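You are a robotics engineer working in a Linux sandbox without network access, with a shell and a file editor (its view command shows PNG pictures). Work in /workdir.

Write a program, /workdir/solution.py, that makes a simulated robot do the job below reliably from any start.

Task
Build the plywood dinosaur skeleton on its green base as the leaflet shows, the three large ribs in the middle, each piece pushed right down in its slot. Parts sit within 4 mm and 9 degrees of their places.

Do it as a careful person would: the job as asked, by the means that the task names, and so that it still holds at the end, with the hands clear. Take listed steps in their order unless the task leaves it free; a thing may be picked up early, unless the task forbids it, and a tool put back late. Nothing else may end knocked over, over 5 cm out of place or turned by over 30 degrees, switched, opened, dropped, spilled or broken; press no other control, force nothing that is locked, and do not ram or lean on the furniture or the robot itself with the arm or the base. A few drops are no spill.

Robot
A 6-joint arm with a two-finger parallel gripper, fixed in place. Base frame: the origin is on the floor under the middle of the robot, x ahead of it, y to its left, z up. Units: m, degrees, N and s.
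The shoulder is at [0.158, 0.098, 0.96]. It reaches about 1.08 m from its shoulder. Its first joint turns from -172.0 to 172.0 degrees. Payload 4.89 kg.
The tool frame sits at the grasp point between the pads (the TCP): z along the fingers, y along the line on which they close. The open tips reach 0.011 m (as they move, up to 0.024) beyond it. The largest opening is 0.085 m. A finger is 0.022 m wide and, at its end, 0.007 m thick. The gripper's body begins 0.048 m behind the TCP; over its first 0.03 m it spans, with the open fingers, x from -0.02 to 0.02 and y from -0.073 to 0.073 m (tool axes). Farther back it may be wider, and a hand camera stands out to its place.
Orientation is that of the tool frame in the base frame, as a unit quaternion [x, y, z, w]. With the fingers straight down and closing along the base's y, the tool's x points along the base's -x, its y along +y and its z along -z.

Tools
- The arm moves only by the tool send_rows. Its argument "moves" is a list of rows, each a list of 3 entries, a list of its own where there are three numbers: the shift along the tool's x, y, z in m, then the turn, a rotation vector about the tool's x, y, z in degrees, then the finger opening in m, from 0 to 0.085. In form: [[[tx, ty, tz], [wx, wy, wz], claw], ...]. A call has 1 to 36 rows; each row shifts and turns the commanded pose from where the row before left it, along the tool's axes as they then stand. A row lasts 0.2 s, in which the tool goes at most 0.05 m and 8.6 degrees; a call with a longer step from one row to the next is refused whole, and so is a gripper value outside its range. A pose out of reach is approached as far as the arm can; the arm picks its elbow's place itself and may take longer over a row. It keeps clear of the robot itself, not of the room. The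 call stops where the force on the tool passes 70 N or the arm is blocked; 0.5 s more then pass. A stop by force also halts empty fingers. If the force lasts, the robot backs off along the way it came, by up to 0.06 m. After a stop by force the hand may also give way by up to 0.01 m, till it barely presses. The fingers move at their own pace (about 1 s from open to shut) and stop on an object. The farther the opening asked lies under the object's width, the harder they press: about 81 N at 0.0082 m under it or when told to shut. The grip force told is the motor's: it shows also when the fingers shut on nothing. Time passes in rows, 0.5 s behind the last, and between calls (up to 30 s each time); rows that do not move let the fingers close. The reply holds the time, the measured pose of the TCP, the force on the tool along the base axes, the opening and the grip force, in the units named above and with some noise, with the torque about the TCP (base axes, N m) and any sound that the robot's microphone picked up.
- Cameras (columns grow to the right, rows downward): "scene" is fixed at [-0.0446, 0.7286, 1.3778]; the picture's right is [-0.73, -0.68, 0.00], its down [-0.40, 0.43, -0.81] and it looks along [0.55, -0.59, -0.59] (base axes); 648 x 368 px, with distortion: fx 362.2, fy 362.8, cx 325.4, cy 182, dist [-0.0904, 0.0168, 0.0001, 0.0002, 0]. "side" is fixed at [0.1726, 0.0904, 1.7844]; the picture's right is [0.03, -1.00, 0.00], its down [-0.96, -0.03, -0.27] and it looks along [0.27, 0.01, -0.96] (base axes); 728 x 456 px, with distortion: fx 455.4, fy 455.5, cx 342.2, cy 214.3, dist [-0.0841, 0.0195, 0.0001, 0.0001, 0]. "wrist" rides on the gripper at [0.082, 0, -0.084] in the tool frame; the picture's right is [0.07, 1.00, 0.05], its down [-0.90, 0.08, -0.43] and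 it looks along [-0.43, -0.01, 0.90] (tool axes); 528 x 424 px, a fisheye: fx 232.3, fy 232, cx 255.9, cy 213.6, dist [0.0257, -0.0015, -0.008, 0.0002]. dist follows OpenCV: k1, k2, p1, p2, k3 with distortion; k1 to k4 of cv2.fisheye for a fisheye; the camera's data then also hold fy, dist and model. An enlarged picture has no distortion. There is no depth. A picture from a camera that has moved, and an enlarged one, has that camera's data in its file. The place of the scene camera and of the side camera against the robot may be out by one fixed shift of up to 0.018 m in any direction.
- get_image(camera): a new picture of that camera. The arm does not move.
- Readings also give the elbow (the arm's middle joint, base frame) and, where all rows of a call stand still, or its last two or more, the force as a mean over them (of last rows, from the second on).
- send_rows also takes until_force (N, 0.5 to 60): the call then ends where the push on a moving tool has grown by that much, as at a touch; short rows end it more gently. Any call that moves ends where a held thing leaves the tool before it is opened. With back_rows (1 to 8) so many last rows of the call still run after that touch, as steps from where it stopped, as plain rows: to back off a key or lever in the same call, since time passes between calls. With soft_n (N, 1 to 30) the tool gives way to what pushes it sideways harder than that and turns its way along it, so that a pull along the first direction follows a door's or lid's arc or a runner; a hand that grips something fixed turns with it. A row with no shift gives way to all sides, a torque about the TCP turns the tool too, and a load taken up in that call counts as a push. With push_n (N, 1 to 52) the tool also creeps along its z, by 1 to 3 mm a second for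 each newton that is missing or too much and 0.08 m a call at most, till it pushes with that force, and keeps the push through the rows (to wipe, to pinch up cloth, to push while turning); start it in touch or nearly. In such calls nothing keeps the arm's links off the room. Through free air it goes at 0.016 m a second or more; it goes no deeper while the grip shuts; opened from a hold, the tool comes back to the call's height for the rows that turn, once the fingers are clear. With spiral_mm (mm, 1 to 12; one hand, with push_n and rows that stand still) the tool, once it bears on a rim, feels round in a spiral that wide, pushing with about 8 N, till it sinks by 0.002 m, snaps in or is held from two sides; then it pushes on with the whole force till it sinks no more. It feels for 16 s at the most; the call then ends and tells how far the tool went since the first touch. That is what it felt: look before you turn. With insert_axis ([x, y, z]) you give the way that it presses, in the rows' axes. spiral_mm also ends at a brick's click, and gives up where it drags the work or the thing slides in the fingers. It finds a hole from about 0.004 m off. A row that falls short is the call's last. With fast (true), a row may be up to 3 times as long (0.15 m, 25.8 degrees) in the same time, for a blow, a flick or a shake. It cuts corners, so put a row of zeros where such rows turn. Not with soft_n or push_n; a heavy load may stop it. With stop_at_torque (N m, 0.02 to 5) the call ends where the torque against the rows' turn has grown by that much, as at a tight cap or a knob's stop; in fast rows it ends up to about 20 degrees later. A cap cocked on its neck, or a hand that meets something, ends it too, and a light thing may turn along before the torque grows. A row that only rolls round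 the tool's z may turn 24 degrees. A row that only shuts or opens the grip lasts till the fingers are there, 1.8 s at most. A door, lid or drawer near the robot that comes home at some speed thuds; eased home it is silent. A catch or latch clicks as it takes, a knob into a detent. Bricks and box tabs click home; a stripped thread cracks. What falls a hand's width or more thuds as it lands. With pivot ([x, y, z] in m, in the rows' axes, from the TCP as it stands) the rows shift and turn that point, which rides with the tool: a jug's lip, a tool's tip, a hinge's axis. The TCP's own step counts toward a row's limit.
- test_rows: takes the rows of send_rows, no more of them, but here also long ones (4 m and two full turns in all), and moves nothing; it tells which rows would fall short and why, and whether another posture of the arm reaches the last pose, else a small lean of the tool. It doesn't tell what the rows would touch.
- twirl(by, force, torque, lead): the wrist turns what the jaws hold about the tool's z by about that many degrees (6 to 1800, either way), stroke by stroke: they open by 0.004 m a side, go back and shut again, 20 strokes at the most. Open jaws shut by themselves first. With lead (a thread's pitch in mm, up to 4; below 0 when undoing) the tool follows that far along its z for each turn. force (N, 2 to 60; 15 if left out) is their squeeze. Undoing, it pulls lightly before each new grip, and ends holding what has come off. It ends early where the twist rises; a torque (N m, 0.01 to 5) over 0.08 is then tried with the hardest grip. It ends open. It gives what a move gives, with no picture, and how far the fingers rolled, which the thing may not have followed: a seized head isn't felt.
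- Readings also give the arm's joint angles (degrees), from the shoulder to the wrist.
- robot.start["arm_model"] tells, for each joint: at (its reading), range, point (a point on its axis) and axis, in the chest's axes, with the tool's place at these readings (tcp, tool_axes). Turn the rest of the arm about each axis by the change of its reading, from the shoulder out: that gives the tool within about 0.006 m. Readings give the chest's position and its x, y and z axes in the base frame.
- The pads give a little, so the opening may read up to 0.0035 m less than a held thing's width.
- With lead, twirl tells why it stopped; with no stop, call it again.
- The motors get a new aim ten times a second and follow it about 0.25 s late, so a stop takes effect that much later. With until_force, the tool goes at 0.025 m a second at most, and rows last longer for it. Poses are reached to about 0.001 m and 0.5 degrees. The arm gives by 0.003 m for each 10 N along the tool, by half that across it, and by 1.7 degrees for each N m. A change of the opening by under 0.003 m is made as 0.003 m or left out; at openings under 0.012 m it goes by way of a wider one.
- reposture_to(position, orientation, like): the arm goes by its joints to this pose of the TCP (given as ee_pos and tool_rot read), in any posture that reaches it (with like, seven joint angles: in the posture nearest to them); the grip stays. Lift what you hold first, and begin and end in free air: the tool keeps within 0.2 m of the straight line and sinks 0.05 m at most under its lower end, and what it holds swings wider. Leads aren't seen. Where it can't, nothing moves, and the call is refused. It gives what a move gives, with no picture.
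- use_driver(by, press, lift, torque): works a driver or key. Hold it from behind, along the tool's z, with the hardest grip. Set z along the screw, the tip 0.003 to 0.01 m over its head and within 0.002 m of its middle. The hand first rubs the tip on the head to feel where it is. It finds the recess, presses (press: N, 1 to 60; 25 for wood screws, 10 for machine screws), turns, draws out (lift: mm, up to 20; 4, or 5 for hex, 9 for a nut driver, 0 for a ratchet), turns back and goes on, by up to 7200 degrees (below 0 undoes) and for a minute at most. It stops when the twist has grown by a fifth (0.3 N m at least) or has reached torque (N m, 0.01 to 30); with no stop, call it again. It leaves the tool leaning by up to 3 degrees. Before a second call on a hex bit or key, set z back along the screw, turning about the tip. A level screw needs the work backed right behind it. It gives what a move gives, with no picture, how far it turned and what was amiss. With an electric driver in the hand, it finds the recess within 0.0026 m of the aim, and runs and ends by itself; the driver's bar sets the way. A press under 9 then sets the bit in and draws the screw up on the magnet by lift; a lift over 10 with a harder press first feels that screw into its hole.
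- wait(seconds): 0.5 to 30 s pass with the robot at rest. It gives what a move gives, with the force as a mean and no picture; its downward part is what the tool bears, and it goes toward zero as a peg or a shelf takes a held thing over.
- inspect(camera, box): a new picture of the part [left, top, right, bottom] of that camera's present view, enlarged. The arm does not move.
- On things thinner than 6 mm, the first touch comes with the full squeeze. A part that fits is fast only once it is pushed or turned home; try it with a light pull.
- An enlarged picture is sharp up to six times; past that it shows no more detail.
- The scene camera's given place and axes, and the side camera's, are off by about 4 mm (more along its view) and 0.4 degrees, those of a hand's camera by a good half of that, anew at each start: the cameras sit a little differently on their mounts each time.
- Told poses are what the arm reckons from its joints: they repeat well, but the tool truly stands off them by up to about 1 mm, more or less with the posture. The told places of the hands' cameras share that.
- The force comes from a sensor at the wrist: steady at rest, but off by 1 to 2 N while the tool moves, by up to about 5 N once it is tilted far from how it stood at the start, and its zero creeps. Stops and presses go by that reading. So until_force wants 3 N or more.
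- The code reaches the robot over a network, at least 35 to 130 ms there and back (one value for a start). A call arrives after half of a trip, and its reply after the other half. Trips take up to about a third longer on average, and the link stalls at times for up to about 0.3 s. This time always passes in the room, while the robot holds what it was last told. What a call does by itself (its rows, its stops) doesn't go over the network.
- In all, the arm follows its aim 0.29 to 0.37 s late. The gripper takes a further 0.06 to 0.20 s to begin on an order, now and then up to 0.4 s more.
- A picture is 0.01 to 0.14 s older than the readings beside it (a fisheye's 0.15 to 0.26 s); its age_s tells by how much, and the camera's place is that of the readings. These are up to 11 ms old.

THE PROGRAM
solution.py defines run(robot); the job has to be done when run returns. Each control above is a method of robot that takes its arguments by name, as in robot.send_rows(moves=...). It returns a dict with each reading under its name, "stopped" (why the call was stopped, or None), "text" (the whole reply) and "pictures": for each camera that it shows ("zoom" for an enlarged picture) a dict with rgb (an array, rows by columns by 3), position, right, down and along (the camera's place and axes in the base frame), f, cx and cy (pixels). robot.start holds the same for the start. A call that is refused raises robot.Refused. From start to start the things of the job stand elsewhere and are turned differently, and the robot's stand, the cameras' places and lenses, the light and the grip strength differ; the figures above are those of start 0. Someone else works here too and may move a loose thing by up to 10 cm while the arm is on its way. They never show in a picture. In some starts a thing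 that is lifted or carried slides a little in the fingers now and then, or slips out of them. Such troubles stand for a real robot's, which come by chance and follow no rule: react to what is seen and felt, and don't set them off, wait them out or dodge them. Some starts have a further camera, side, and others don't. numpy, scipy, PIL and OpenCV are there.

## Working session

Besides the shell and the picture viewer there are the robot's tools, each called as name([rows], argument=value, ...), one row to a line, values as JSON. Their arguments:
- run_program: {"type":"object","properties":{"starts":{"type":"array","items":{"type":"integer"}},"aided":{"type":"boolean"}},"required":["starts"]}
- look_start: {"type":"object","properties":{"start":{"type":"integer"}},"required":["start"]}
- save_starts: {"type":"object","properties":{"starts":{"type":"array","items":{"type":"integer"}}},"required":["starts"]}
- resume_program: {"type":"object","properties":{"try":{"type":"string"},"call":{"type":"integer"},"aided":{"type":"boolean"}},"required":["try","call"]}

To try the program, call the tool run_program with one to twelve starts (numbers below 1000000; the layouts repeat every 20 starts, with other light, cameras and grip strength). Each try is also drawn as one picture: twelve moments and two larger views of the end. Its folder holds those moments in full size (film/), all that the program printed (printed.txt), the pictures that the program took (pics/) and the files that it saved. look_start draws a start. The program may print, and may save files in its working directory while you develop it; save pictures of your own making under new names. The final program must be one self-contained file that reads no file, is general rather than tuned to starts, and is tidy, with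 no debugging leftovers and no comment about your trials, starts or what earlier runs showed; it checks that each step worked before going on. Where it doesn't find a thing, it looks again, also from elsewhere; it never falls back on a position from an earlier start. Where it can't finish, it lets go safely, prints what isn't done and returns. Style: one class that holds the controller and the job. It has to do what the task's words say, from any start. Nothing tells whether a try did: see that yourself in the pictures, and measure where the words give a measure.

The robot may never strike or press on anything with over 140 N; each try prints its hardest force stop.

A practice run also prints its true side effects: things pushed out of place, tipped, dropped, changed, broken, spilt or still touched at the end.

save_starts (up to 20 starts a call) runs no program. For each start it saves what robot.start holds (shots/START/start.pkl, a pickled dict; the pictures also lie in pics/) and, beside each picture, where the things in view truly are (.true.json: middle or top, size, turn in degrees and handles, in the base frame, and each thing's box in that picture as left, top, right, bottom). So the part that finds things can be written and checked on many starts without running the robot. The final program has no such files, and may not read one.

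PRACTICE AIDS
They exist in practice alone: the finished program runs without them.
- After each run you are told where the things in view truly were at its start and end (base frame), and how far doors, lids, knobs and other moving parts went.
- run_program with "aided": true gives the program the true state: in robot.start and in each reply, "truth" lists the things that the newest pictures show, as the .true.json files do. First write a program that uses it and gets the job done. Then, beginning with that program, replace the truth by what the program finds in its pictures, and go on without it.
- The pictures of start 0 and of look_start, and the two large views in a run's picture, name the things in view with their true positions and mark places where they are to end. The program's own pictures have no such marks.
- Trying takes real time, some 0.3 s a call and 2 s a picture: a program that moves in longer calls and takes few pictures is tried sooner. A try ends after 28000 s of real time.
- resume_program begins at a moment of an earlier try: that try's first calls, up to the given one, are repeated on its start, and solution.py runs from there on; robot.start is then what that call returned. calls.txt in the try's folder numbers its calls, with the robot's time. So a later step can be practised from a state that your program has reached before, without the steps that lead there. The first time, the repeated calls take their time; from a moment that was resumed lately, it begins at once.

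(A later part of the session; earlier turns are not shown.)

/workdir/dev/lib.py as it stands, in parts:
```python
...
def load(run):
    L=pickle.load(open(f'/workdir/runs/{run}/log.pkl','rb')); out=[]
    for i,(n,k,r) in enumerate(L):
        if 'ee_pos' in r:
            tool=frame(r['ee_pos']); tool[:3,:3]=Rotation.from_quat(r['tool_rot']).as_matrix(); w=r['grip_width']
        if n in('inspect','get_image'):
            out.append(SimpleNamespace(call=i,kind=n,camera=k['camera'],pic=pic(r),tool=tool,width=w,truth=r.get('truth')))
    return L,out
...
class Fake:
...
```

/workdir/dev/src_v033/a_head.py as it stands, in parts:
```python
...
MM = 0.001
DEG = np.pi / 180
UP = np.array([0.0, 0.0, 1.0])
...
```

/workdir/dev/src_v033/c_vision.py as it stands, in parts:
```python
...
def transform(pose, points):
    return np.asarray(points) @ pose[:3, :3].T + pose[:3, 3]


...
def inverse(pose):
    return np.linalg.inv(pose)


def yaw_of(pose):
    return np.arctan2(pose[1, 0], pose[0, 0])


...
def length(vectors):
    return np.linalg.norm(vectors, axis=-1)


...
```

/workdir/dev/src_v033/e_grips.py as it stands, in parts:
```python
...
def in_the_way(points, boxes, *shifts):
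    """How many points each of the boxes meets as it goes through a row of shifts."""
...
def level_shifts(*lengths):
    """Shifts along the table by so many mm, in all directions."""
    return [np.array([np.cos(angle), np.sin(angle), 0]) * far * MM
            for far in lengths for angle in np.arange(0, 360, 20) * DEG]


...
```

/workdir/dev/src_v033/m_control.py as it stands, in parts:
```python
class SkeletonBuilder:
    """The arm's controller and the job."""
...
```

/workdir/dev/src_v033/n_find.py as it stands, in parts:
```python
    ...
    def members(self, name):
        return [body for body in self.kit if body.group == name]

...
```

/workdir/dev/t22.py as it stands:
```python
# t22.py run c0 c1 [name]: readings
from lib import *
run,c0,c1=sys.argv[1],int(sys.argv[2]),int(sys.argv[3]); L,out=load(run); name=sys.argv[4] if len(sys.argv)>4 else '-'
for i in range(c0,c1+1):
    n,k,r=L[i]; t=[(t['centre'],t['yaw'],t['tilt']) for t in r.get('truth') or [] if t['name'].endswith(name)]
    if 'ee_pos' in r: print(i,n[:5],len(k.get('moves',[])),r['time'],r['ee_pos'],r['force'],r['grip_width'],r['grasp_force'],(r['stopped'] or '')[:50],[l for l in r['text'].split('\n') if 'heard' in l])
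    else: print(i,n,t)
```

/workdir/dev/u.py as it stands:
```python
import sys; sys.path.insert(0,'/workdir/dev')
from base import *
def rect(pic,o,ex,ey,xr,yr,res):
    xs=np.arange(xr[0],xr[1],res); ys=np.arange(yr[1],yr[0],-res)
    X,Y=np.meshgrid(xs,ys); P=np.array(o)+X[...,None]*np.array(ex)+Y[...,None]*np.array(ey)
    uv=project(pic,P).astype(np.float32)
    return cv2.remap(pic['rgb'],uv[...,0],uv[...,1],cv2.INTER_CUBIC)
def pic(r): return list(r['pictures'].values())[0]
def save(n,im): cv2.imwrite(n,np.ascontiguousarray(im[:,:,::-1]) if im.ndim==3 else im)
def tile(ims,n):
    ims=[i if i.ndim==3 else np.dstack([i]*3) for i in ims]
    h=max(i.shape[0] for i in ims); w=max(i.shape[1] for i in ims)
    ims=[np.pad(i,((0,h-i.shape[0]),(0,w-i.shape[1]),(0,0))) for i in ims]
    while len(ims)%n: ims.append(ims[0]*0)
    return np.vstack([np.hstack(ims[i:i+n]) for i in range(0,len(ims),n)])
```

run_program(starts=[1,2,7,8], aided=true)

```text
start 1: the program ran to its end; ended at 1500 s after 731 calls; force stops 0; side effects: dn horns on the floor; dn rib1 was dropped, not set down; picture: runs/034_start1/film.png
truly, at the start (base frame, m): small leg frame middle [0.195, 0.69, 0.792], turned 135.0 degrees; large leg frame middle [0.235, 0.73, 0.797], turned 135.0 degrees; large rib middle [0.639, 0.294, 0.786], turned 115.0 degrees; large rib middle [0.676, 0.213, 0.786], turned 115.0 degrees; large rib middle [0.708, 0.277, 0.786], turned 115.0 degrees; small rib middle [0.588, 0.271, 0.777], turned 115.0 degrees; small rib middle [0.626, 0.19, 0.777], turned 115.0 degrees; tail bone middle [0.531, 0.263, 0.762], turned 115.0 degrees; tail bone middle [0.556, 0.207, 0.762], turned 115.0 degrees; tail bone middle [0.582, 0.151, 0.762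], turned 115.0 degrees; neck frill middle [0.156, 0.65, 0.779], turned 135.0 degrees; horn piece middle [0.158, 0.57, 0.768], turned 135.0 degrees; dinosaur skull middle [0.285, 0.853, 0.758], turned -60.0 degrees; dinosaur backbone middle [0.325, 0.374, 0.783], turned -53.0 degrees; leg holder middle [0.176, 0.67, 0.743], turned -45.0 degrees; backbone holder middle [0.324, 0.374, 0.774], turned -53.0 degrees
truly, at the end (base frame, m): small leg frame middle [0.403, 0.547, 0.791], turned 41.0 degrees; large leg frame middle [0.482, 0.453, 0.796], turned -139.0 degrees; large rib middle [0.429, 0.515, 0.827], turned -139.0 degrees; large rib middle [0.443, 0.5, 0.83], turned 41.0 degrees; large rib middle [0.456, 0.484, 0.831], turned -139.0 degrees; small rib middle [0.416, 0.531, 0.832], turned -139.0 degrees; small rib middle [0.469, 0.469, 0.839], turned 40.0 degrees; tail bone middle [0.499, 0.434, 0.837], turned 41.0 degrees; tail bone middle [0.514, 0.417, 0.827], turned -139.0 degrees; tail bone middle [0.529, 0.4, 0.816], turned 41.0 degrees; neck frill middle [0.387, 0.564, 0.845], turned 41.0 degrees; horn piece middle [0.282, 0.518, -0.001], turned 135.0 degrees; dinosaur skull middle [0.351, 0.606, 0.835], turned -49.0 degrees; dinosaur backbone middle [0.443, 0.499, 0.82], turned -49.0 degrees; skeleton base middle [0.442, 0.5, 0.743], turned -49.0 degrees; leaflet middle [0.531, 0.669, 0.865], turned -47.0 degrees
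The small leg frame slipped out of the fingers.
The large leg frame slipped out of the fingers.
The backbone slipped out of the fingers.
The large rib slipped out of the fingers.
The large rib slipped out of the fingers.
The large rib slipped out of the fingers.
The small rib slipped out of the fingers.
The small rib slipped out of the fingers.
The tail bone slipped out of the fingers.
The tail bone slipped out of the fingers.
The tail bone slipped out of the fingers.
The neck frill slipped out of the fingers.
The skull slipped out of the fingers.
The horn piece slipped out of the fingers.
FAILED 14 the horn piece was not found

start 2: the program ran to its end; ended at 1716 s after 727 calls; force stops 0; side effects: dn frill on the floor; dn tail0 was dropped, not set down; picture: runs/034_start2/film.png
truly, at the start (base frame, m): small leg frame middle [0.257, 0.614, 0.795], turned 135.0 degrees; large leg frame middle [0.297, 0.654, 0.8], turned 135.0 degrees; large rib middle [0.647, 0.156, 0.789], turned 118.0 degrees; large rib middle [0.689, 0.076, 0.789], turned 118.0 degrees; large rib middle [0.718, 0.142, 0.789], turned 118.0 degrees; small rib middle [0.597, 0.13, 0.78], turned 118.0 degrees; small rib middle [0.639, 0.049, 0.78], turned 118.0 degrees; tail bone middle [0.539, 0.118, 0.764], turned 118.0 degrees; tail bone middle [0.568, 0.063, 0.764], turned 118.0 degrees; tail bone middle [0.597, 0.008, 0.764], turned 118.0 degrees; neck frill middle [0.217, 0.574, 0.781], turned 135.0 degrees; horn piece middle [0.218, 0.493, 0.77], turned 135.0 degrees; dinosaur skull middle [0.092, 0.523, 0.76], turned 134.0 degrees; dinosaur backbone middle [0.347, 0.246, 0.786], turned -61.0 degrees; skeleton base middle [0.439, 0.359, 0.745], turned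 -67.0 degrees; leaflet middle [0.621, 0.518, 0.879], turned -52.0 degrees
truly, at the end (base frame, m): small leg frame middle [0.414, 0.416, 0.794], turned 24.0 degrees; large leg frame middle [0.464, 0.302, 0.799], turned 24.0 degrees; large rib middle [0.472, 0.133, 0.784], turned -34.0 degrees; large rib middle [0.447, 0.176, 0.766], turned -155.0 degrees; large rib middle [0.459, 0.198, 0.769], turned 157.0 degrees; small rib middle [0.432, 0.137, 0.771], turned -19.0 degrees; small rib middle [0.468, 0.209, 0.76], turned 155.0 degrees; tail bone middle [0.455, 0.299, 0.756], turned 38.0 degrees; tail bone middle [0.477, 0.234, 0.765], turned -21.0 degrees; tail bone middle [0.489, 0.295, 0.759], turned -44.0 degrees; neck frill middle [0.506, 0.44, 0.001], turned 84.0 degrees; horn piece middle [0.218, 0.493, 0.77], turned 135.0 degrees; dinosaur skull middle [0.274, 0.39, 0.76], turned 180.0 degrees; dinosaur backbone middle [0.476, 0.156, 0.762], turned 58.0 degrees; leg holder middle [0.237, 0.594, 0.745], turned -45.0 degrees; skeleton base middle [0.439, 0.359, 0.745], turned -67.0 degrees
The small leg frame slipped out of the fingers.
The large leg frame slipped out of the fingers.
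The backbone slipped out of the fingers.
The large rib slipped out of the fingers.
The large rib slipped out of the fingers.
The large rib slipped out of the fingers.
The small rib slipped out of the fingers.
The small rib slipped out of the fingers.
FAILED 8 the skeleton no longer looks as it was built
The tail bone slipped out of the fingers.
FAILED 9 the tail bone cannot be reached where it lies
The tail bone slipped out of the fingers.
FAILED 10 the tail bone was not found
The tail bone slipped out of the fingers.
FAILED 11 the tail bone cannot be reached where it lies
The neck frill slipped out of the fingers.
FAILED 12 the skeleton no longer looks as it was built
The skull slipped out of the fingers.
FAILED 13 the skeleton no longer looks as it was built
Stopped: the skeleton no longer looks as it was built. Not put in: skull, horn piece.

start 7: the program ran to its end; ended at 1685 s after 814 calls; force stops 0; side effects: dn horns on the floor; dn frill was dropped, not set down; picture: runs/034_start7/film.png
truly, at the start (base frame, m): small leg frame middle [0.147, 0.708, 0.797], turned 132.0 degrees; large leg frame middle [0.194, 0.75, 0.802], turned 132.0 degrees; large rib middle [0.637, 0.305, 0.79], turned 137.0 degrees; large rib middle [0.711, 0.236, 0.79], turned 137.0 degrees; large rib middle [0.717, 0.316, 0.79], turned 137.0 degrees; small rib middle [0.594, 0.258, 0.78], turned 137.0 degrees; small rib middle [0.668, 0.189, 0.78], turned 137.0 degrees; tail bone middle [0.537, 0.225, 0.762], turned 137.0 degrees; tail bone middle [0.588, 0.178, 0.762], turned 137.0 degrees; tail bone middle [0.639, 0.13, 0.762], turned 137.0 degrees; neck frill middle [0.1, 0.666, 0.781], turned 132.0 degrees; horn piece middle [0.096, 0.575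, 0.769], turned 132.0 degrees; dinosaur skull middle [0.303, 0.859, 0.758], turned 165.0 degrees; dinosaur backbone middle [0.312, 0.39, 0.787], turned -35.0 degrees; rib holder middle [0.653, 0.247, 0.741], turned -43.0 degrees; backbone holder middle [0.311, 0.391, 0.777], turned -35.0 degrees
truly, at the end (base frame, m): small leg frame middle [0.364, 0.544, 0.796], turned 51.0 degrees; large leg frame middle [0.473, 0.458, 0.801], turned 52.0 degrees; large rib middle [0.4, 0.516, 0.836], turned 51.0 degrees; large rib middle [0.418, 0.501, 0.84], turned 51.0 degrees; large rib middle [0.437, 0.487, 0.841], turned 52.0 degrees; small rib middle [0.42, 0.513, 0.774], turned -128.0 degrees; small rib middle [0.455, 0.472, 0.85], turned -128.0 degrees; tail bone middle [0.496, 0.44, 0.848], turned -128.0 degrees; tail bone middle [0.516, 0.424, 0.836], turned -128.0 degrees; tail bone middle [0.536, 0.409, 0.823], turned 52.0 degrees; neck frill middle [0.342, 0.561, 0.857], turned 51.0 degrees; horn piece middle [-0.106, 0.511, -0.004], turned -44.0 degrees; dinosaur skull middle [0.295, 0.599, 0.846], turned -39.0 degrees; dinosaur backbone middle [0.419, 0.5, 0.829], turned -38.0 degrees; skeleton base middle [0.418, 0.501, 0.741], turned -39.0 degrees; leaflet middle [0.541, 0.681, 0.864], turned -46.0 degrees
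The small leg frame slipped out of the fingers.
The large leg frame slipped out of the fingers.
The backbone slipped out of the fingers.
The large rib slipped out of the fingers.
The large rib slipped out of the fingers.
The large rib slipped out of the fingers.
The small rib slipped out of the fingers.
FAILED 7 the small rib cannot be reached where it lies
The small rib slipped out of the fingers.
The tail bone slipped out of the fingers.
The tail bone slipped out of the fingers.
The tail bone slipped out of the fingers.
The neck frill slipped out of the fingers.
The skull slipped out of the fingers.
The horn piece slipped out of the fingers.
FAILED 14 the horn piece was not found

start 8: the program ran to its end; ended at 2157 s after 1754 calls; force stops 0; side effects: dn rib2 was dropped, not set down; picture: runs/034_start8/film.png
truly, at the start (base frame, m): small leg frame middle [0.381, 0.687, 0.795], turned 114.0 degrees; large leg frame middle [0.437, 0.713, 0.8], turned 114.0 degrees; large rib middle [0.745, 0.096, 0.788], turned 130.0 degrees; large rib middle [0.809, 0.021, 0.788], turned 130.0 degrees; large rib middle [0.824, 0.098, 0.788], turned 130.0 degrees; small rib middle [0.698, 0.056, 0.778], turned 130.0 degrees; small rib middle [0.762, -0.019, 0.778], turned 130.0 degrees; tail bone middle [0.639, 0.031, 0.761], turned 130.0 degrees; tail bone middle [0.683, -0.021, 0.761], turned 130.0 degrees; tail bone middle [0.727, -0.073, 0.761], turned 130.0 degrees; neck frill middle [0.325, 0.662, 0.78], turned 114.0 degrees; horn piece middle [0.295, 0.579, 0.768], turned 114.0 degrees; dinosaur skull middle [0.515, 0.566, 0.757], turned -85.0 degrees; dinosaur backbone middle [0.398, 0.323, 0.785], turned -47.0 degrees
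truly, at the end (base frame, m): small leg frame middle [0.573, 0.362, 0.752], turned -125.0 degrees; large leg frame middle [0.61, 0.298, 0.799], turned 49.0 degrees; large rib middle [0.565, 0.735, 0.743], turned 71.0 degrees; large rib middle [0.698, 0.056, 0.833], turned 130.0 degrees; large rib middle [0.577, 0.333, 0.799], turned 47.0 degrees; small rib middle [0.696, 0.059, 0.778], turned 130.0 degrees; small rib middle [0.762, -0.019, 0.778], turned 130.0 degrees; tail bone middle [0.64, 0.031, 0.761], turned 130.0 degrees; tail bone middle [0.683, -0.021, 0.761], turned 130.0 degrees; tail bone middle [0.727, -0.073, 0.761], turned 130.0 degrees; neck frill middle [0.325, 0.662, 0.78], turned 114.0 degrees; horn piece middle [0.295, 0.579, 0.768], turned 114.0 degrees; dinosaur skull middle [0.515, 0.566, 0.757], turned -85.0 degrees; dinosaur backbone middle [0.566, 0.674, 0.742], turned 85.0 degrees; rib holder middle [0.754, 0.038, 0.741], turned -50.0 degrees; skeleton base middle [0.559, 0.343, 0.741], turned -41.0 degrees
The small leg frame slipped out of the fingers.
The large leg frame slipped out of the fingers.
The backbone slipped out of the fingers.
The large rib slipped out of the fingers.
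FAILED 4 the large rib could not be put in its place
The large rib slipped out of the fingers.
FAILED 5 the skeleton no longer looks as it was built
The large rib slipped out of the fingers.
FAILED 6 the skeleton no longer looks as it was built
Traceback (most recent call last):
  File "solution.py", line 1783, in run
    try: _run(w)
         ~~~~^^^
  File "solution.py", line 1769, in run
    Dropper(robot).build()
    ~~~~~~~~~~~~~~~~~~~~^^
  File "solution.py", line 1719, in build
    self.add(*steps[0])
    ~~~~~~~~^^^^^^^^^^^
  File "solution.py", line 1763, in add
    super().add(kind, *a)
    ~~~~~~~~~~~^^^^^^^^^^
  File "solution.py", line 1695, in add
    seat = self.bring(piece, self.seats(kind, x, z, turn))
  File "solution.py", line 1653, in bring
    self.locate(piece)
    ~~~~~~~~~~~^^^^^^^
  File "solution.py", line 1362, in locate
    view = self.sight(piece, 0.04)
  File "solution.py", line 1147, in sight
    self.travel(min(poses, key=lambda pose: abs(self.twist(pose))))
    ~~~~~~~~~~~^^^^^^^^^^^^^^^^^^^^^^^^^^^^^^^^^^^^^^^^^^^^^^^^^^^^
  File "solution.py", line 1105, in travel
    if self.move(*self.crossing(self.aim, goal, height, 5), goal, rest=2):
       ~~~~~~~~~^^^^^^^^^^^^^^^^^^^^^^^^^^^^^^^^^^^^^^^^^^^^^^^^^^^^^^^^^
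  File "solution.py", line 1041, in move
    raise InterruptedError("a piece slipped out of the fingers")
InterruptedError: a piece slipped out of the fingers
```

```bash
cd /workdir; python3 dev/rep.py 034 2 | grep -v "slipped out" | grep -v "^ *\(9\|10\|11\|12\|13\):" | cut -c1-190
```

```text
== 034_start2 steps 13 e fingers.
FAILED 8 the skeleton no longer looks as it was built
FAILED 9 the tail bone cannot be reached where it lies
FAILED 10 the tail bone was not found
FAILED 11 the tail bone cannot be reached where it lies
FAILED 12 the skeleton no longer looks as it was built
FAILED 13 the skeleton no longer looks as it was built
Stopped: the skeleton no longer looks as it was built. Not put in: skull, horn piece.
   1: DROPPED 17 44
   1: cloud 1495 [0.398, 0.44, 0.809]
   1: poses small leg frame 2.05 [0.949]
   1: FOUND small leg frame 0.9494 <397.3 437.7 752.9 | -0.0 -0.1 35.7>
   2: DROPPED 19 80
   2: cloud 1803 [0.595, 0.252, 0.751]
   2: poses large leg frame 3.574 [0.962]
   2: FOUND large leg frame 0.9621 <643.2 298.0 740.6 | 86.2 -30.8 -30.5>
   2: plan seat w22 at[-35  72] l45/46 f6.6 c14
   2: shut 0.0229 0.02206 [3.1, -1.4, -1.7] <0.5 0.1 -0.4 | 0.1 0.4 0.1> lean 45.06 twist -119.7 119.8
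   3: DROPPED 7 121
   3: cloud 908 [0.44, 0.342, 0.832]
   3: poses backbone 0.6999 [0.937]
   3: FOUND backbone 0.9367 <438.5 358.6 786.6 | 0.2 0.3 113.3>
   4: DROPPED 16 140
   4: cloud 497 [0.426, 0.378, 0.824]
   4: poses large rib 1.263 [0.942]
   4: FOUND large rib 0.9424 <430.8 378.2 785.0 | -0.1 -0.3 -156.4>
   5: DROPPED 17 159
   5: cloud 320 [0.454, 0.367, 0.827]
   5: poses large rib 0.8944 [0.916]
   5: FOUND large rib 0.9161 <438.8 359.4 787.3 | 0.1 -0.1 23.4>
   6: DROPPED 17 178
   6: cloud 267 [0.455, 0.345, 0.832]
   6: poses large rib 0.944 [0.927]
   6: FOUND large rib 0.9268 <446.9 340.2 788.6 | 0.1 0.2 24.1>
   7: DROPPED 16 197
   7: cloud 276 [0.427, 0.408, 0.847]
   7: poses small rib 1.047 [0.837, 0.84, 0.837, 0.75, 0.525, 0.351, 0.43]
   7: FOUND small rib 0.8397 <420.7 400.7 812.3 | 0.4 -3.5 -156.7>
   8: DROPPED 17 234
   8: cloud 184 [0.463, 0.322, 0.853]
   8: poses small rib 1.012 [0.904]
   8: FOUND small rib 0.9043 <453.5 319.7 819.6 | 0.3 -0.2 34.7>
   8: fit base 8 0.3386 <-0.6 0.4 0.0 | 0.0 0.0 0.2>
   8: fit base 8 0.3386 <-0.6 0.4 0.0 | 0.0 -0.0 0.2>
   8: fit base 8 0.3386 <-0.6 0.4 0.0 | 0.0 0.0 0.2>
   8: BASE MOVED
   8: upright base [0.445, 0.268, 0.268, 0.444, 0.112, 0.122, 0.122, 0.112]
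   8: skeleton 0.4445 <438.8 359.1 0.0 | 0.0 -0.0 113.5>
   8: fit base 8 0.328 <-0.6 -0.2 0.0 | 0.0 0.0 -0.3>
   8: fit base 8 0.3195 <-0.6 -0.1 0.0 | 0.0 0.0 -0.3>
   8: fit base 8 0.328 <-0.6 -0.2 0.0 | 0.0 0.0 -0.3>
   8: BASE MOVED
   8: upright base [0.4, 0.245, 0.245, 0.4, 0.121, 0.115, 0.115, 0.121]
   8: skeleton 0.3995 <438.9 359.3 0.0 | 0.0 -0.0 113.5>
   8: fit base 8 0.3247 <-0.7 0.2 0.0 | 0.0 0.0 -0.0>
   8: fit base 8 0.3279 <-0.7 0.2 0.0 | 0.0 0.0 -0.0>
   8: fit base 8 0.3247 <-0.7 0.2 0.0 | 0.0 0.0 -0.0>
   8: FAILED the skeleton no longer looks as it was built 296
```

```bash
cd /workdir; python3 dev/rep.py 034 8 | grep  "^ *\(3\|4\):" | grep -v "cloud" | cut -c1-170 | head -70
```

```text
   3: DROPPED 9 259
   3: fit backbone holder 3 0.6694 <0.1 0.1 -0.0 | -0.0 -0.0 -0.0>
   3: fit backbone holder 3 0.6721 <0.1 0.1 -0.0 | -0.0 -0.0 -0.0>
   3: fit backbone holder 3 0.6694 <0.1 0.1 -0.0 | -0.0 -0.0 -0.0>
   3: poses backbone 2.591 [0.808, 0.806, 0.81, 0.806, 0.554, 0.261, 0.444, 0.306, 0.277, 0.302, 0.28, 0.246]
   3: FOUND backbone 0.8098 <440.3 278.7 740.6 | 41.6 87.9 105.9>
   3: plan seat w18 at[134  49] l44/36 f6.2 c11
   3: shut 0.0184 0.01842 [-1.7, 0.2, -0.5] <-0.5 -0.5 -0.5 | 0.2 -0.2 0.1> lean 43.97 twist 3.547 -3.5
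   4: DROPPED 12 297
   4: poses large rib 1.098 [0.888, 0.888, 0.888, 0.888, 0.888, 0.514, 0.873, 0.382, 0.481, 0.585, 0.375, 0.445]
   4: FOUND large rib 0.8883 <607.8 326.2 843.5 | 59.1 -148.8 11.0>
   4: plan flat w8 at[-30   3] l9/36 f4.7 c26
   4: shut 0.0092 0.00809 [0.1, 0.1, 0.4] <-0.4 0.4 0.1 | -0.1 -0.1 -0.0> lean 9.064 twist -69.44 69.4
   4: way out [38.302, 32.139, 0.0]
   4: pushed 0.7033 0.3676
   4: poses large rib 2.725 [0.641, 0.638, 0.352, 0.356, 0.227, 0.28, 0.245, 0.235, 0.223, 0.255, 0.208, 0.261]
   4: poses large rib 0.1972 [0.357, 0.206, 0.202, 0.278, 0.22, 0.194, 0.223, 0.226, 0.19, 0.228, 0.17, 0.194]
   4: fit backbone holder 3 0.6744 <0.2 0.2 0.0 | -0.0 0.0 0.2>
   4: fit backbone holder 3 0.6744 <0.2 0.2 0.0 | -0.0 0.0 0.2>
   4: fit base 4 0.4373 <-0.0 -0.1 0.0 | -0.0 0.0 0.4>
   4: fit base 4 0.4373 <-0.0 -0.0 0.0 | -0.0 -0.0 0.4>
   4: fit base 4 0.4373 <-0.0 -0.1 0.0 | -0.0 0.0 0.4>
   4: poses large rib 2.91 [0.695, 0.359, 0.254, 0.223, 0.237, 0.205, 0.222, 0.162, 0.237, 0.237, 0.209, 0.204]
   4: FOUND large rib 0.6951 <499.0 740.3 748.5 | 86.0 59.5 68.1>
   4: plan flat w10 at[-36  30] l13/0 f4.1 c17
   4: shut 0.0188 0.01024 [1.2, 0.7, 1.8] <0.0 0.4 -15.8 | 0.1 -0.3 0.1> lean 12.92 twist -54.08 54
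   4: poses large rib 2.745 [0.65, 0.358, 0.216, 0.271, 0.213, 0.342, 0.249, 0.263, 0.239, 0.265, 0.263, 0.196]
   4: poses large rib 1.33 [0.185, 0.19, 0.205, 0.147, 0.186, 0.225, 0.215, 0.192, 0.254, 0.229, 0.198, 0.155]
   4: poses large rib 0.5766 [0.636, 0.5, 0.164, 0.209, 0.201, 0.179, 0.198, 0.15, 0.206, 0.195, 0.227, 0.167]
   4: fit base 4 0.4477 <-0.2 -0.1 -0.0 | -0.0 0.0 0.4>
   4: fit base 4 0.4513 <-0.2 -0.1 -0.0 | -0.0 0.0 0.4>
   4: fit base 4 0.4477 <-0.2 -0.1 -0.0 | -0.0 0.0 0.4>
   4: poses large rib 2.906 [0.7, 0.7, 0.336, 0.406, 0.256, 0.231, 0.254, 0.31, 0.235, 0.224, 0.205, 0.192]
   4: FOUND large rib 0.6996 <501.6 741.4 748.4 | -58.4 85.8 -65.2>
   4: plan flat w10 at[36 30] l13/0 f4.1 c17
   4: shut 0.0192 0.01024 [1.0, 0.9, 1.8] <-0.2 0.8 -16.2 | 0.2 -0.2 0.1> lean 12.98 twist -54.84 54.7
   4: poses large rib 2.779 [0.652, 0.335, 0.391, 0.229, 0.237, 0.331, 0.228, 0.322, 0.224, 0.244, 0.3, 0.273]
   4: poses large rib 1.308 [0.195, 0.217, 0.205, 0.234, 0.21, 0.157, 0.195, 0.236, 0.21, 0.257, 0.23, 0.187]
   4: poses large rib 0.6842 [0.626, 0.262, 0.141, 0.275, 0.265, 0.18, 0.21, 0.182, 0.135, 0.199, 0.165, 0.238]
   4: fit base 4 0.4493 <-0.0 -0.1 -0.0 | -0.0 0.0 0.4>
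   4: fit base 4 0.4493 <-0.0 -0.1 0.0 | -0.0 0.0 0.4>
   4: fit base 4 0.4493 <-0.0 -0.1 -0.0 | -0.0 0.0 0.4>
   4: poses large rib 2.875 [0.699, 0.695, 0.358, 0.369, 0.252, 0.223, 0.21, 0.302, 0.26, 0.234, 0.21, 0.206]
   4: FOUND large rib 0.6994 <504.1 742.5 748.6 | 86.6 58.1 67.2>
   4: plan flat w10 at[-36  30] l13/0 f4.1 c17
   4: shut 0.0196 0.01024 [0.8, 0.1, 2.1] <0.1 0.7 -15.9 | 0.1 -0.1 -0.1> lean 13.06 twist -55.47 55.2
   4: poses large rib 2.746 [0.65, 0.65, 0.644, 0.253, 0.257, 0.226, 0.214, 0.233, 0.327, 0.311, 0.267, 0.262]
   4: poses large rib 1.335 [0.238, 0.207, 0.242, 0.215, 0.223, 0.258, 0.184, 0.195, 0.17, 0.203, 0.221, 0.189]
   4: poses large rib 0.3721 [0.645, 0.153, 0.297, 0.227, 0.186, 0.162, 0.213, 0.273, 0.147, 0.159, 0.357, 0.203]
   4: fit base 4 0.4291 <-0.1 -0.2 -0.0 | -0.0 0.0 0.4>
   4: fit base 4 0.4327 <-0.1 -0.2 0.0 | -0.0 -0.0 0.4>
   4: fit base 4 0.4291 <-0.1 -0.2 -0.0 | -0.0 0.0 0.4>
   4: poses large rib 2.904 [0.691, 0.691, 0.33, 0.255, 0.233, 0.213, 0.248, 0.16, 0.249, 0.211, 0.2, 0.188]
   4: FOUND large rib 0.6908 <506.5 744.3 748.6 | 86.8 57.3 66.4>
   4: plan flat w10 at[-36  30] l13/0 f4.1 c17
   4: shut 0.0196 0.01024 [0.7, 0.0, 2.0] <0.3 0.8 -15.9 | -0.1 -0.1 -0.1> lean 12.94 twist -56.56 56.4
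   4: poses large rib 2.743 [0.641, 0.344, 0.356, 0.226, 0.317, 0.19, 0.283, 0.242, 0.214, 0.23, 0.241, 0.254]
   4: poses large rib 0.3973 [0.629, 0.37, 0.299, 0.393, 0.205, 0.249, 0.197, 0.172, 0.284, 0.308, 0.221, 0.185]
   4: fit base 4 0.4444 <-0.0 -0.2 -0.0 | -0.0 0.0 0.4>
   4: fit base 4 0.448 <-0.1 -0.1 0.0 | -0.0 -0.0 0.4>
   4: fit base 4 0.4444 <-0.0 -0.2 -0.0 | -0.0 0.0 0.4>
   4: poses large rib 2.891 [0.694, 0.696, 0.698, 0.314, 0.275, 0.233, 0.236, 0.2, 0.237, 0.221, 0.214, 0.239]
   4: FOUND large rib 0.6981 <508.9 745.5 748.4 | 87.2 56.3 65.5>
   4: plan flat w10 at[-36  30] l13/0 f4.1 c17
   4: shut 0.0192 0.01024 [1.2, 0.3, 1.6] <0.3 0.6 -16.1 | 0.4 -0.2 0.0> lean 12.92 twist -57.77 57.6
   4: poses large rib 2.784 [0.651, 0.393, 0.291, 0.22, 0.264, 0.31, 0.258, 0.235, 0.249, 0.24, 0.4, 0.218]
   4: poses large rib 1.223 [0.183, 0.174, 0.206, 0.24, 0.257, 0.158, 0.237, 0.172, 0.197, 0.181, 0.175, 0.196]
   4: poses large rib 0.4089 [0.621, 0.385, 0.216, 0.251, 0.262, 0.195, 0.25, 0.222, 0.202, 0.139, 0.292, 0.341]
   4: fit base 4 0.4558 <-0.1 -0.1 -0.0 | -0.0 0.0 0.4>
   4: fit base 4 0.4558 <-0.2 -0.1 0.0 | -0.0 0.0 0.4>
```

```bash
cd /workdir/dev; grep -n -A14 "FOUND small rib 0.9043" ../runs/034_start2/dbg.txt | cut -c1-160; python3 t22.py 034_start2 246 256 "small rib" | cut -c1-220; cat t30.py; python3 t30.py 034_start2:240:254 034_start8:303:330
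```

```text
158:FOUND small rib 0.9043 <453.5 319.7 819.6 | 0.3 -0.2 34.7>
159-      truth [-0.604, -0.165, 0.144] 1 0.3848
160-  shut 0.0133 0.01317 [0.3, 0.1, 0.7] <0.2 -0.1 -0.2 | 0.2 -0.2 0.1> lean 0.3848 twist -78.9 79.1
161-   held 0.9057
162-   slid <0.1 -0.1 -0.3 | -0.3 -0.1 0.3>
163-      truth [0.27, 0.788, -0.05] 1 0.3222
164-   fit base 8 0.3386 <-0.6 0.4 0.0 | 0.0 0.0 0.2>
165-   fit base 8 0.3386 <-0.6 0.4 0.0 | 0.0 -0.0 0.2>
166-   fit base 8 0.3386 <-0.6 0.4 0.0 | 0.0 0.0 0.2>
167-BASE MOVED
168-leaflet 0.448 [0.627, 0.519, 0.881] <543.8 455.1 737.8 | 0.0 0.0 37.5> paper 0.08499
169-   upright base [0.445, 0.268, 0.268, 0.444, 0.112, 0.122, 0.122, 0.112]
170-skeleton 0.4445 <438.8 359.1 0.0 | 0.0 -0.0 113.5>
171-   held 0.902
172-   slid <0.2 -0.1 0.4 | 0.1 -0.1 -0.1>
246 send_ 32 585.2 [0.4533, 0.319, 0.9361] [0.8, 0.6, 0.5] 0.0221 0.2  []
247 send_ 16 589.1 [0.4531, 0.3193, 0.9011] [0.6, 0.1, 0.4] 0.0221 0.0  []
248 send_ 2 590.7 [0.4531, 0.3193, 0.9012] [0.3, 0.1, 0.7] 0.0133 58.1  []
249 send_ 5 593.6 [0.4529, 0.3187, 0.9307] [0.0, 0.3, -0.9] 0.0133 58.7  []
250 send_ 29 600.1 [0.4551, 0.3206, 0.9791] [0.3, 0.7, 0.0] 0.0133 58.8  []
251 inspect [([0.488, 0.246, 0.908], 28.0, 8), ([0.455, 0.32, 0.934], 23.0, 1)]
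252 send_ 16 604.9 [0.7148, 0.1117, 0.9791] [0.7, 0.4, -0.7] 0.0133 58.5  []
253 get_image [([0.785, 0.068, 0.909], 63.0, 8), ([0.715, 0.111, 0.934], 58.0, 0)]
254 send_ 12 608.1 [0.57, 0.2633, 0.9791] [0.5, 0.0, -0.4] 0.0133 58.2  []
255 get_image [([0.649, 0.24, 0.908], 78.0, 8), ([0.57, 0.262, 0.934], 73.0, 1)]
256 send_ 12 611.3 [0.4255, 0.4157, 0.9788] [0.2, 0.4, 0.0] 0.0133 59.0  []
# t30.py run:c0:c1 ... : tile pictures of several runs
from lib import *
ims=[]
for a in sys.argv[1:]:
    run,c0,c1=a.split(':'); L,out=load(run)
    for o in [o for o in out if int(c0)<=o.call<=int(c1)]:
        im=np.array(o.pic['rgb'],np.uint8); s=400/max(im.shape[:2]); im=cv2.resize(im,None,fx=s,fy=s,interpolation=cv2.INTER_AREA); cv2.putText(im,str(o.call),(5,20),0,0.6,(255,255,0),2); ims.append(im)
save('a.png',tile(ims,3))
```

View /workdir/dev/a.png

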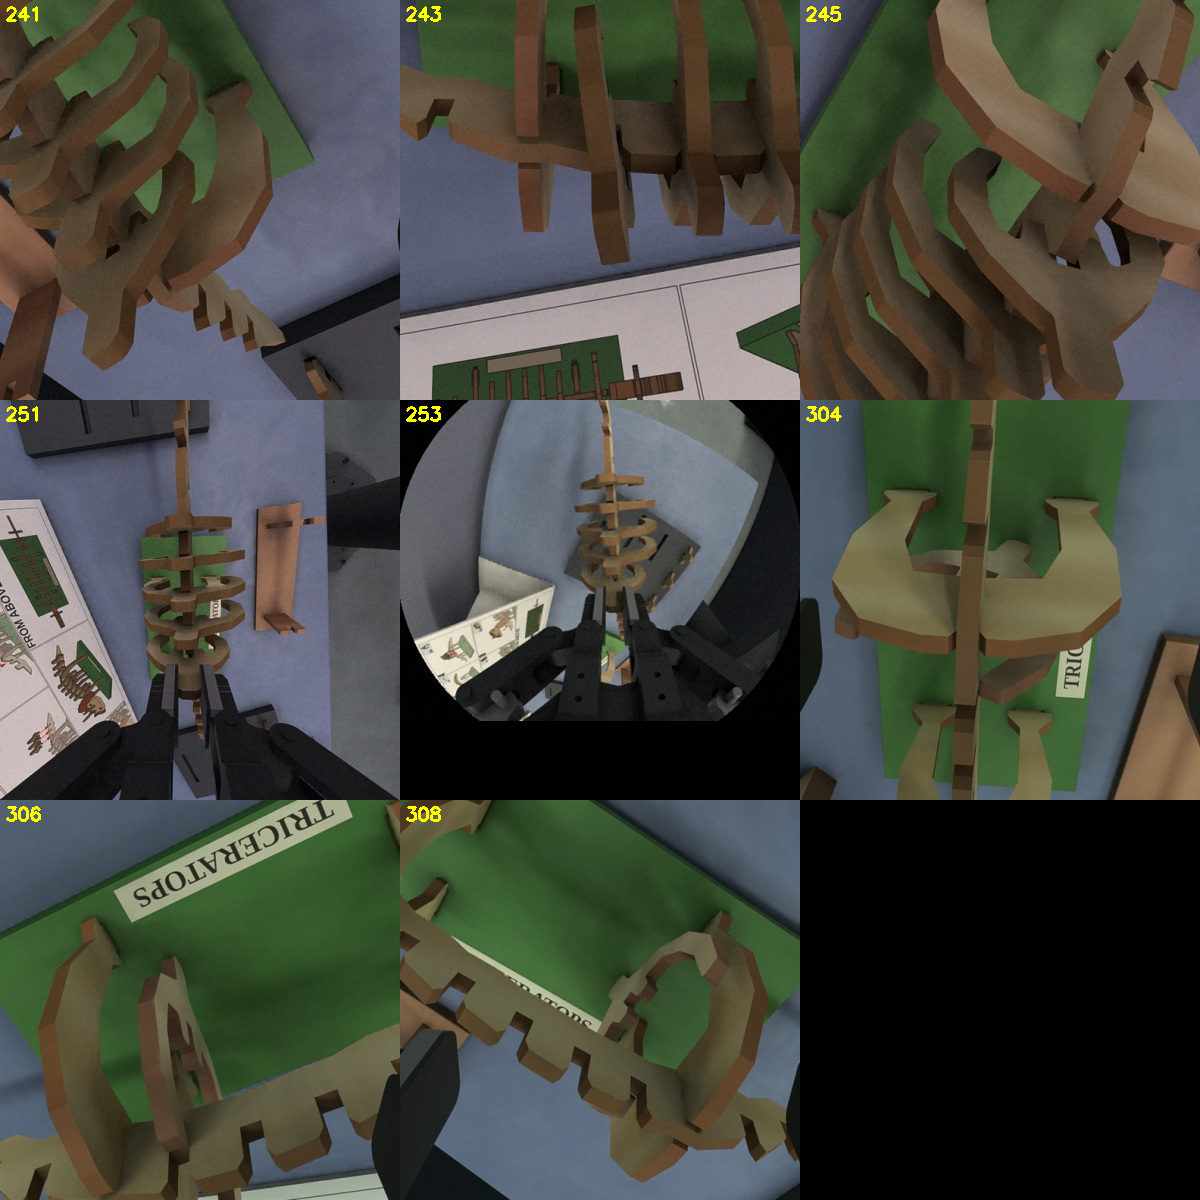

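```bash
cd /workdir; cat > dev/t42.py <<'EOF'
# where found pieces lay in the base frame, and what came of it
from lib import *
for d in sorted(sum([glob.glob(f'/workdir/runs/{a}*') for a in sys.argv[1:]],[])):
    try: S=pickle.load(open(d+'/states.pkl','rb'))
    except Exception: continue
    for c,name,i,blob in S:
        if name!='plan': continue
        v=pickle.loads(blob); p=v['kit'][i]; L=inverse(v['base'].pose)@p.pose; m=transform(L,p.middle)/v['mm']
        if abs(m[0])<200 and abs(m[1])<70:
            print(d.split('/')[-1],c,p.kind,m.round(0),'tilt',round(np.arccos(L[2,2])/DEG),'yaw',round(yaw_of(L)/DEG),'n',sum(b.group=='skeleton' for b in v['kit'])-1)
EOF
cd dev; python3 t42.py 034_start1 034_start7 030 025 | cut -c1-100
```

```text
025_start1 163 large leg frame [178. -43.  12.] tilt 89 yaw 80 n 1
025_start1 512 small rib [-108.    9.   19.] tilt 90 yaw -42 n 7
025_start1 529 small rib [-108.    8.   19.] tilt 90 yaw 138 n 7
025_start1 548 tail bone [  4. -17.  38.] tilt 14 yaw -12 n 7
025_start1 567 tail bone [-192.   24.   22.] tilt 0 yaw -61 n 7
025_start12 242 backbone [  8.  15. 114.] tilt 42 yaw 2 n 2
025_start12 280 large rib [-161.  -62.    3.] tilt 90 yaw -37 n 3
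025_start12 876 small rib [-108.  -26.   39.] tilt 118 yaw -7 n 6
025_start12 1579 tail bone [-181.  -39.    3.] tilt 90 yaw 6 n 8
025_start3 155 backbone [-14.  67.  40.] tilt 1 yaw -7 n 2
025_start8 56 small leg frame [137.  64.  55.] tilt 152 yaw -54 n 0
025_start9 56 small leg frame [165. -13.  55.] tilt 0 yaw -61 n 0
025_start9 92 large leg frame [-83. -26.  19.] tilt 90 yaw -79 n 1
025_start9 166 large rib [-152.   18.   36.] tilt 107 yaw 153 n 3
025_start9 414 large rib [-164.  -36.   12.] tilt 79 yaw -81 n 5
025_start9 677 small rib [-90.   4.  19.] tilt 90 yaw -99 n 6
025_start9 694 small rib [-109.   20.   19.] tilt 90 yaw -106 n 6
025_start9 986 tail bone [-171.  -25.    3.] tilt 90 yaw -23 n 8
025_start9 1208 neck frill [194.  11.  40.] tilt 0 yaw -58 n 10
025_start9 1214 neck frill [194.  11.  40.] tilt 0 yaw -58 n 10
030_start0 133 backbone [11. 52. 40.] tilt 7 yaw -4 n 2
030_start0 169 large rib [-172.   40.    3.] tilt 90 yaw 42 n 3
030_start0 533 small rib [-25.  -6.  19.] tilt 90 yaw -146 n 7
030_start3 617 backbone [-176.   28.    3.] tilt 90 yaw -137 n 2
030_start3 700 backbone [-164.   33.    3.] tilt 90 yaw -138 n 2
030_start3 878 large rib [-156.   66.    4.] tilt 90 yaw 118 n 4
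030_start3 1246 neck frill [166. -50.  39.] tilt 0 yaw -71 n 11
030_start4 78 small leg frame [125. -23.  19.] tilt 90 yaw -49 n 0
030_start4 100 small leg frame [-3. 30. 19.] tilt 90 yaw -109 n 0
030_start4 158 large leg frame [-105.   -6.   19.] tilt 90 yaw 94 n 1
030_start4 595 large rib [-180.  -36.    3.] tilt 90 yaw -57 n 4
030_start4 756 large rib [-159.  -69.    3.] tilt 90 yaw -105 n 5
030_start4 1039 small rib [-179.  -48.    3.] tilt 90 yaw -161 n 6
030_start5 56 small leg frame [187. -14.   3.] tilt 90 yaw -132 n 0
030_start5 199 backbone [-34.  62.  31.] tilt 10 yaw 3 n 2
030_start5 237 large rib [-105.  -24.   65.] tilt 178 yaw -153 n 3
030_start5 602 small rib [-156.  -31.    3.] tilt 90 yaw -166 n 5
030_start5 716 small rib [-167.  -41.    3.] tilt 90 yaw -160 n 6
030_start6 56 small leg frame [52. -5. 20.] tilt 90 yaw -75 n 0
030_start6 172 large rib [-147.  -37.   37.] tilt 107 yaw -3 n 3
030_start6 1168 small rib [-75.   5.  19.] tilt 90 yaw 106 n 6
030_start6 1186 small rib [-75.   5.  19.] tilt 90 yaw 106 n 6
030_start6 1204 small rib [-71.   3.  19.] tilt 90 yaw 106 n 6
030_start6 1222 small rib [-79.   7.  20.] tilt 90 yaw -74 n 6
030_start6 1240 small rib [-81.  -6.  19.] tilt 90 yaw -67 n 6
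030_start6 1258 small rib [-77.   6.  19.] tilt 90 yaw -78 n 6
030_start6 1277 small rib [-73.   3.  19.] tilt 90 yaw -76 n 6
030_start6 1295 small rib [-74.   5.  19.] tilt 90 yaw 104 n 6
030_start6 1313 small rib [-74.   5.  19.] tilt 90 yaw -78 n 6
030_start8 167 large rib [-94. -55.  46.] tilt 147 yaw -90 n 3
030_start8 1056 tail bone [-117.   17.   18.] tilt 91 yaw -20 n 10
034_start1 75 large leg frame [-69. -19.  19.] tilt 90 yaw 106 n 1
034_start1 170 large rib [-125.  -47.   19.] tilt 90 yaw -141 n 5
034_start1 344 tail bone [-199.   59.    3.] tilt 90 yaw 13 n 8
034_start1 384 tail bone [-177.   54.    3.] tilt 90 yaw 36 n 9
034_start1 484 tail bone [-146.   -0.   92.] tilt 36 yaw -89 n 10
034_start7 56 small leg frame [46. -9. 20.] tilt 90 yaw -80 n 0
034_start7 95 large leg frame [ 7. 66. 19.] tilt 96 yaw 157 n 1
034_start7 180 backbone [ 4. 31. 93.] tilt 16 yaw 2 n 2
034_start7 226 large rib [  0.  -0. 102.] tilt 1 yaw -89 n 3
034_start7 282 large rib [-28.   0. 117.] tilt 1 yaw -89 n 5
034_start7 318 small rib [ 13. -26.  39.] tilt 118 yaw 97 n 6
034_start7 336 small rib [  6. -10.  39.] tilt 118 yaw 91 n 6
034_start7 355 small rib [-154.   -4.   12.] tilt 77 yaw 124 n 6
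034_start7 534 tail bone [-117.   40.   32.] tilt 126 yaw 92 n 8
034_start7 552 tail bone [-153.   41.    3.] tilt 91 yaw -30 n 8
034_start7 705 skull [155. -25.  33.] tilt 14 yaw -30 n 11
```

```bash
cd /workdir/dev; cat > t43.py <<'EOF'
# how many points a found piece must sweep on its best way out
from lib import *
for d in sorted(sum([glob.glob(f'/workdir/runs/{a}*') for a in sys.argv[1:]],[])):
    try: S=pickle.load(open(d+'/states.pkl','rb'))
    except Exception: continue
    run=d.split('/')[-1]
    B=SkeletonBuilder(Fake(pickle.load(open(f'/workdir/shots/{int(run.split("start")[1])%40}/start.pkl','rb'))))
    for c,name,i,blob in S:
        if name!='plan': continue
        vars(B).update(pickle.loads(blob)); p=B.kit[i]; L=inverse(B.base.pose)@p.pose; m=transform(L,p.middle)/B.mm
        sk=B.members('skeleton')[1:]
        if not sk: continue
        pts=np.vstack([transform(b.pose,b.skin) for b in sk])
        up=sum(in_the_way(pts,[p],UP))
        if up:
            n=[(sum(in_the_way(pts,[p],3*MM*UP,s,UP)),round(length(s)*1000)) for s in level_shifts(0,3,6,12,25,50,80)]
            print(run,c,p.kind,m.round(0),'tilt',round(np.arccos(L[2,2])/DEG),'yaw',round(yaw_of(L)/DEG),'up',up,'best',int(min(n)[0]),min(n)[1])
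EOF
python3 t43.py 034_start1 034_start7 034_start8 034_start2 030 025 024 018| cut -c1-110
```

```text
018_start1 274 large rib [-147.   -5.   37.] tilt 108 yaw 176 up 246 best 47 3
018_start1 763 tail bone [-177.   23.    3.] tilt 90 yaw 86 up 13 best 0 3
024_start7 223 large rib [-144.   -4.   39.] tilt 138 yaw -89 up 70 best 28 80
024_start7 842 tail bone [-40. -42.  20.] tilt 90 yaw 136 up 329 best 0 12
025_start1 512 small rib [-108.    9.   19.] tilt 90 yaw -42 up 240 best 0 50
025_start1 529 small rib [-108.    8.   19.] tilt 90 yaw 138 up 234 best 0 50
025_start1 548 tail bone [  4. -17.  38.] tilt 14 yaw -12 up 118 best 10 80
025_start12 242 backbone [  8.  15. 114.] tilt 42 yaw 2 up 25 best 23 3
025_start9 414 large rib [-164.  -36.   12.] tilt 79 yaw -81 up 110 best 0 6
025_start9 677 small rib [-90.   4.  19.] tilt 90 yaw -99 up 634 best 0 50
025_start9 694 small rib [-109.   20.   19.] tilt 90 yaw -106 up 397 best 0 12
030_start0 169 large rib [-172.   40.    3.] tilt 90 yaw 42 up 27 best 0 3
030_start0 320 large rib [-209.   45.    3.] tilt 90 yaw 31 up 10 best 0 3
030_start0 533 small rib [-25.  -6.  19.] tilt 90 yaw -146 up 935 best 0 80
030_start4 595 large rib [-180.  -36.    3.] tilt 90 yaw -57 up 5 best 0 3
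030_start4 1167 tail bone [-207.    5.    3.] tilt 90 yaw 21 up 13 best 0 6
030_start5 237 large rib [-105.  -24.   65.] tilt 178 yaw -153 up 25 best 2 3
030_start5 602 small rib [-156.  -31.    3.] tilt 90 yaw -166 up 150 best 0 25
030_start5 716 small rib [-167.  -41.    3.] tilt 90 yaw -160 up 65 best 0 6
030_start6 1168 small rib [-75.   5.  19.] tilt 90 yaw 106 up 690 best 0 80
030_start6 1186 small rib [-75.   5.  19.] tilt 90 yaw 106 up 692 best 0 80
030_start6 1204 small rib [-71.   3.  19.] tilt 90 yaw 106 up 738 best 3 80
030_start6 1222 small rib [-79.   7.  20.] tilt 90 yaw -74 up 627 best 0 80
030_start6 1240 small rib [-81.  -6.  19.] tilt 90 yaw -67 up 889 best 2 50
030_start6 1258 small rib [-77.   6.  19.] tilt 90 yaw -78 up 658 best 0 50
030_start6 1277 small rib [-73.   3.  19.] tilt 90 yaw -76 up 740 best 0 80
030_start6 1295 small rib [-74.   5.  19.] tilt 90 yaw 104 up 709 best 0 80
030_start6 1313 small rib [-74.   5.  19.] tilt 90 yaw -78 up 729 best 0 80
030_start8 167 large rib [-94. -55.  46.] tilt 147 yaw -90 up 20 best 0 3
030_start8 1056 tail bone [-117.   17.   18.] tilt 91 yaw -20 up 411 best 0 25
034_start1 170 large rib [-125.  -47.   19.] tilt 90 yaw -141 up 113 best 0 25
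034_start1 484 tail bone [-146.   -0.   92.] tilt 36 yaw -89 up 9 best 9 0
034_start2 246 small rib [-45.   3. 126.] tilt 0 yaw -79 up 3 best 3 0
034_start2 377 tail bone [-92.  -0.  38.] tilt 0 yaw -91 up 52 best 0 25
034_start2 511 tail bone [-84. -22.  22.] tilt 97 yaw 22 up 83 best 0 12
034_start2 530 neck frill [101.  24.  49.] tilt 101 yaw -85 up 58 best 40 25
034_start7 180 backbone [ 4. 31. 93.] tilt 16 yaw 2 up 59 best 50 3
034_start7 226 large rib [  0.  -0. 102.] tilt 1 yaw -89 up 16 best 16 0
034_start7 282 large rib [-28.   0. 117.] tilt 1 yaw -89 up 1 best 1 0
034_start7 318 small rib [ 13. -26.  39.] tilt 118 yaw 97 up 70 best 0 25
034_start7 336 small rib [  6. -10.  39.] tilt 118 yaw 91 up 272 best 0 50
034_start7 355 small rib [-154.   -4.   12.] tilt 77 yaw 124 up 337 best 0 50
034_start7 705 skull [155. -25.  33.] tilt 14 yaw -30 up 242 best 0 12
034_start8 309 large rib [-45.  -2.  63.] tilt 159 yaw 85 up 65 best 9 80
```

```bash
cd /workdir; python3 dev/rep.py 034 7 | grep  "^ *\(3\|4\|5\|6\|7\|12\|14\):" | grep -v "fit backbone holder" | cut -c1-170 | head -64
```

```text
   3: DROPPED 6 168
   3: fit base 3 0.6645 <0.9 0.1 0.0 | 0.0 0.0 0.1>
   3: fit base 3 0.6631 <0.9 0.1 0.0 | 0.0 0.0 0.1>
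   3: fit base 3 0.6645 <0.9 0.1 0.0 | 0.0 0.0 0.1>
   3: cloud 2544 [0.355, 0.508, 0.831]
   3: poses backbone 1.352 [0.895, 0.362, 0.411, 0.895, 0.268, 0.169, 0.285, 0.342, 0.207, 0.192, 0.262, 0.201]
   3: FOUND backbone 0.8945 <404.6 484.8 791.4 | -13.7 -16.2 142.8>
   3: shut 0.0065 0.006321 [-0.7, -0.2, 0.7] <-0.5 0.2 -0.6 | 0.0 -0.1 -0.0> lean 16.08 twist -78.94 78.9
   3: in (0, 0) <-0.3 0.1 -14.5 | -0.1 -0.9 -0.2> [-0.7, 0.1, 2.7]
   4: DROPPED 14 214
   4: cloud 454 [0.433, 0.516, 0.834]
   4: poses large rib 0.6253 [0.9]
   4: FOUND large rib 0.9004 <418.2 501.9 789.7 | 0.3 -0.5 52.5>
   5: DROPPED 17 251
   5: cloud 414 [0.429, 0.512, 0.836]
   5: poses large rib 0.8471 [0.939]
   5: FOUND large rib 0.939 <418.0 501.7 789.5 | 0.1 -0.1 51.4>
   6: DROPPED 15 270
   6: cloud 628 [0.449, 0.488, 0.843]
   6: poses large rib 0.8178 [0.931]
   6: FOUND large rib 0.9307 <439.9 483.8 805.2 | 1.0 0.2 52.5>
   7: DROPPED 14 306
   7: cloud 287 [0.425, 0.532, 0.771]
   7: poses small rib 0.5006 [0.913]
   7: FOUND small rib 0.9133 <405.7 500.5 793.9 | -59.2 106.4 35.4>
   7: DRAW [4.341, -24.62, 0.0] <440.9 576.4 789.5 | 78.7 -136.3 17.5> 25
   7: cloud 408 [0.415, 0.505, 0.768]
   7: poses small rib 0.6935 [0.905]
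   7: FOUND small rib 0.905 <397.8 485.5 794.1 | -53.3 108.8 31.8>
   7: FAILED the small rib cannot be reached where it lies 336
   12: DROPPED 16 674
   12: cloud 1538 [0.34, 0.555, 0.859]
   12: poses neck frill 1.357 [0.906]
   12: FOUND neck frill 0.9058 <342.4 561.9 815.5 | 0.1 -0.1 -129.0>
   14: DROPPED 19 730
   14: cloud 85 [0.448, 0.667, 0.802]
   14: poses horn piece 0.4039 [0.462, 0.605, 0.399, 0.488, 0.588, 0.486, 0.452, 0.525, 0.43, 0.536, 0.424, 0.387]
   14: cloud 52 [0.469, 0.646, 0.806]
   14: poses horn piece 0.3201 [0.511, 0.456, 0.483, 0.393, 0.415, 0.527, 0.408, 0.416, 0.432, 0.453, 0.466, 0.428]
   14: cloud 2539 [-0.196, 0.894, 0.758]
   14: poses horn piece 2.955 [0.168, 0.163, 0.17, 0.167, 0.189, 0.178, 0.199, 0.235, 0.156, 0.196, 0.214, 0.193]
   14: cloud 2026 [-0.198, 0.886, 0.757]
   14: poses horn piece 3.08 [0.155, 0.163, 0.148, 0.162, 0.185, 0.175, 0.151, 0.157, 0.139, 0.147, 0.172, 0.17]
   14: cloud 2751 [-0.239, 0.942, 0.758]
   14: poses horn piece 2.098 [0.164, 0.158, 0.169, 0.161, 0.21, 0.235, 0.206, 0.237, 0.214, 0.228, 0.223, 0.156]
   14: cloud 333 [-0.089, 1.044, 0.748]
   14: poses horn piece 0 [0.5, 0.195, 0.213, 0.161, 0.201, 0.207, 0.203, 0.198, 0.175, 0.191, 0.197, 0.237]
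   14: cloud 494 [0.264, 0.412, 0.755]
   14: poses horn piece 1.229 [0.364, 0.351, 0.276, 0.316, 0.36, 0.278, 0.333, 0.365, 0.274, 0.37, 0.354, 0.296]
   14: cloud 36 [0.358, 0.36, 0.748]
   14: poses horn piece 0.9015 [0.532, 0.494, 0.444, 0.515, 0.421, 0.446, 0.363, 0.443, 0.382, 0.41, 0.457, 0.423]
   14: FAILED the horn piece was not found 808
```

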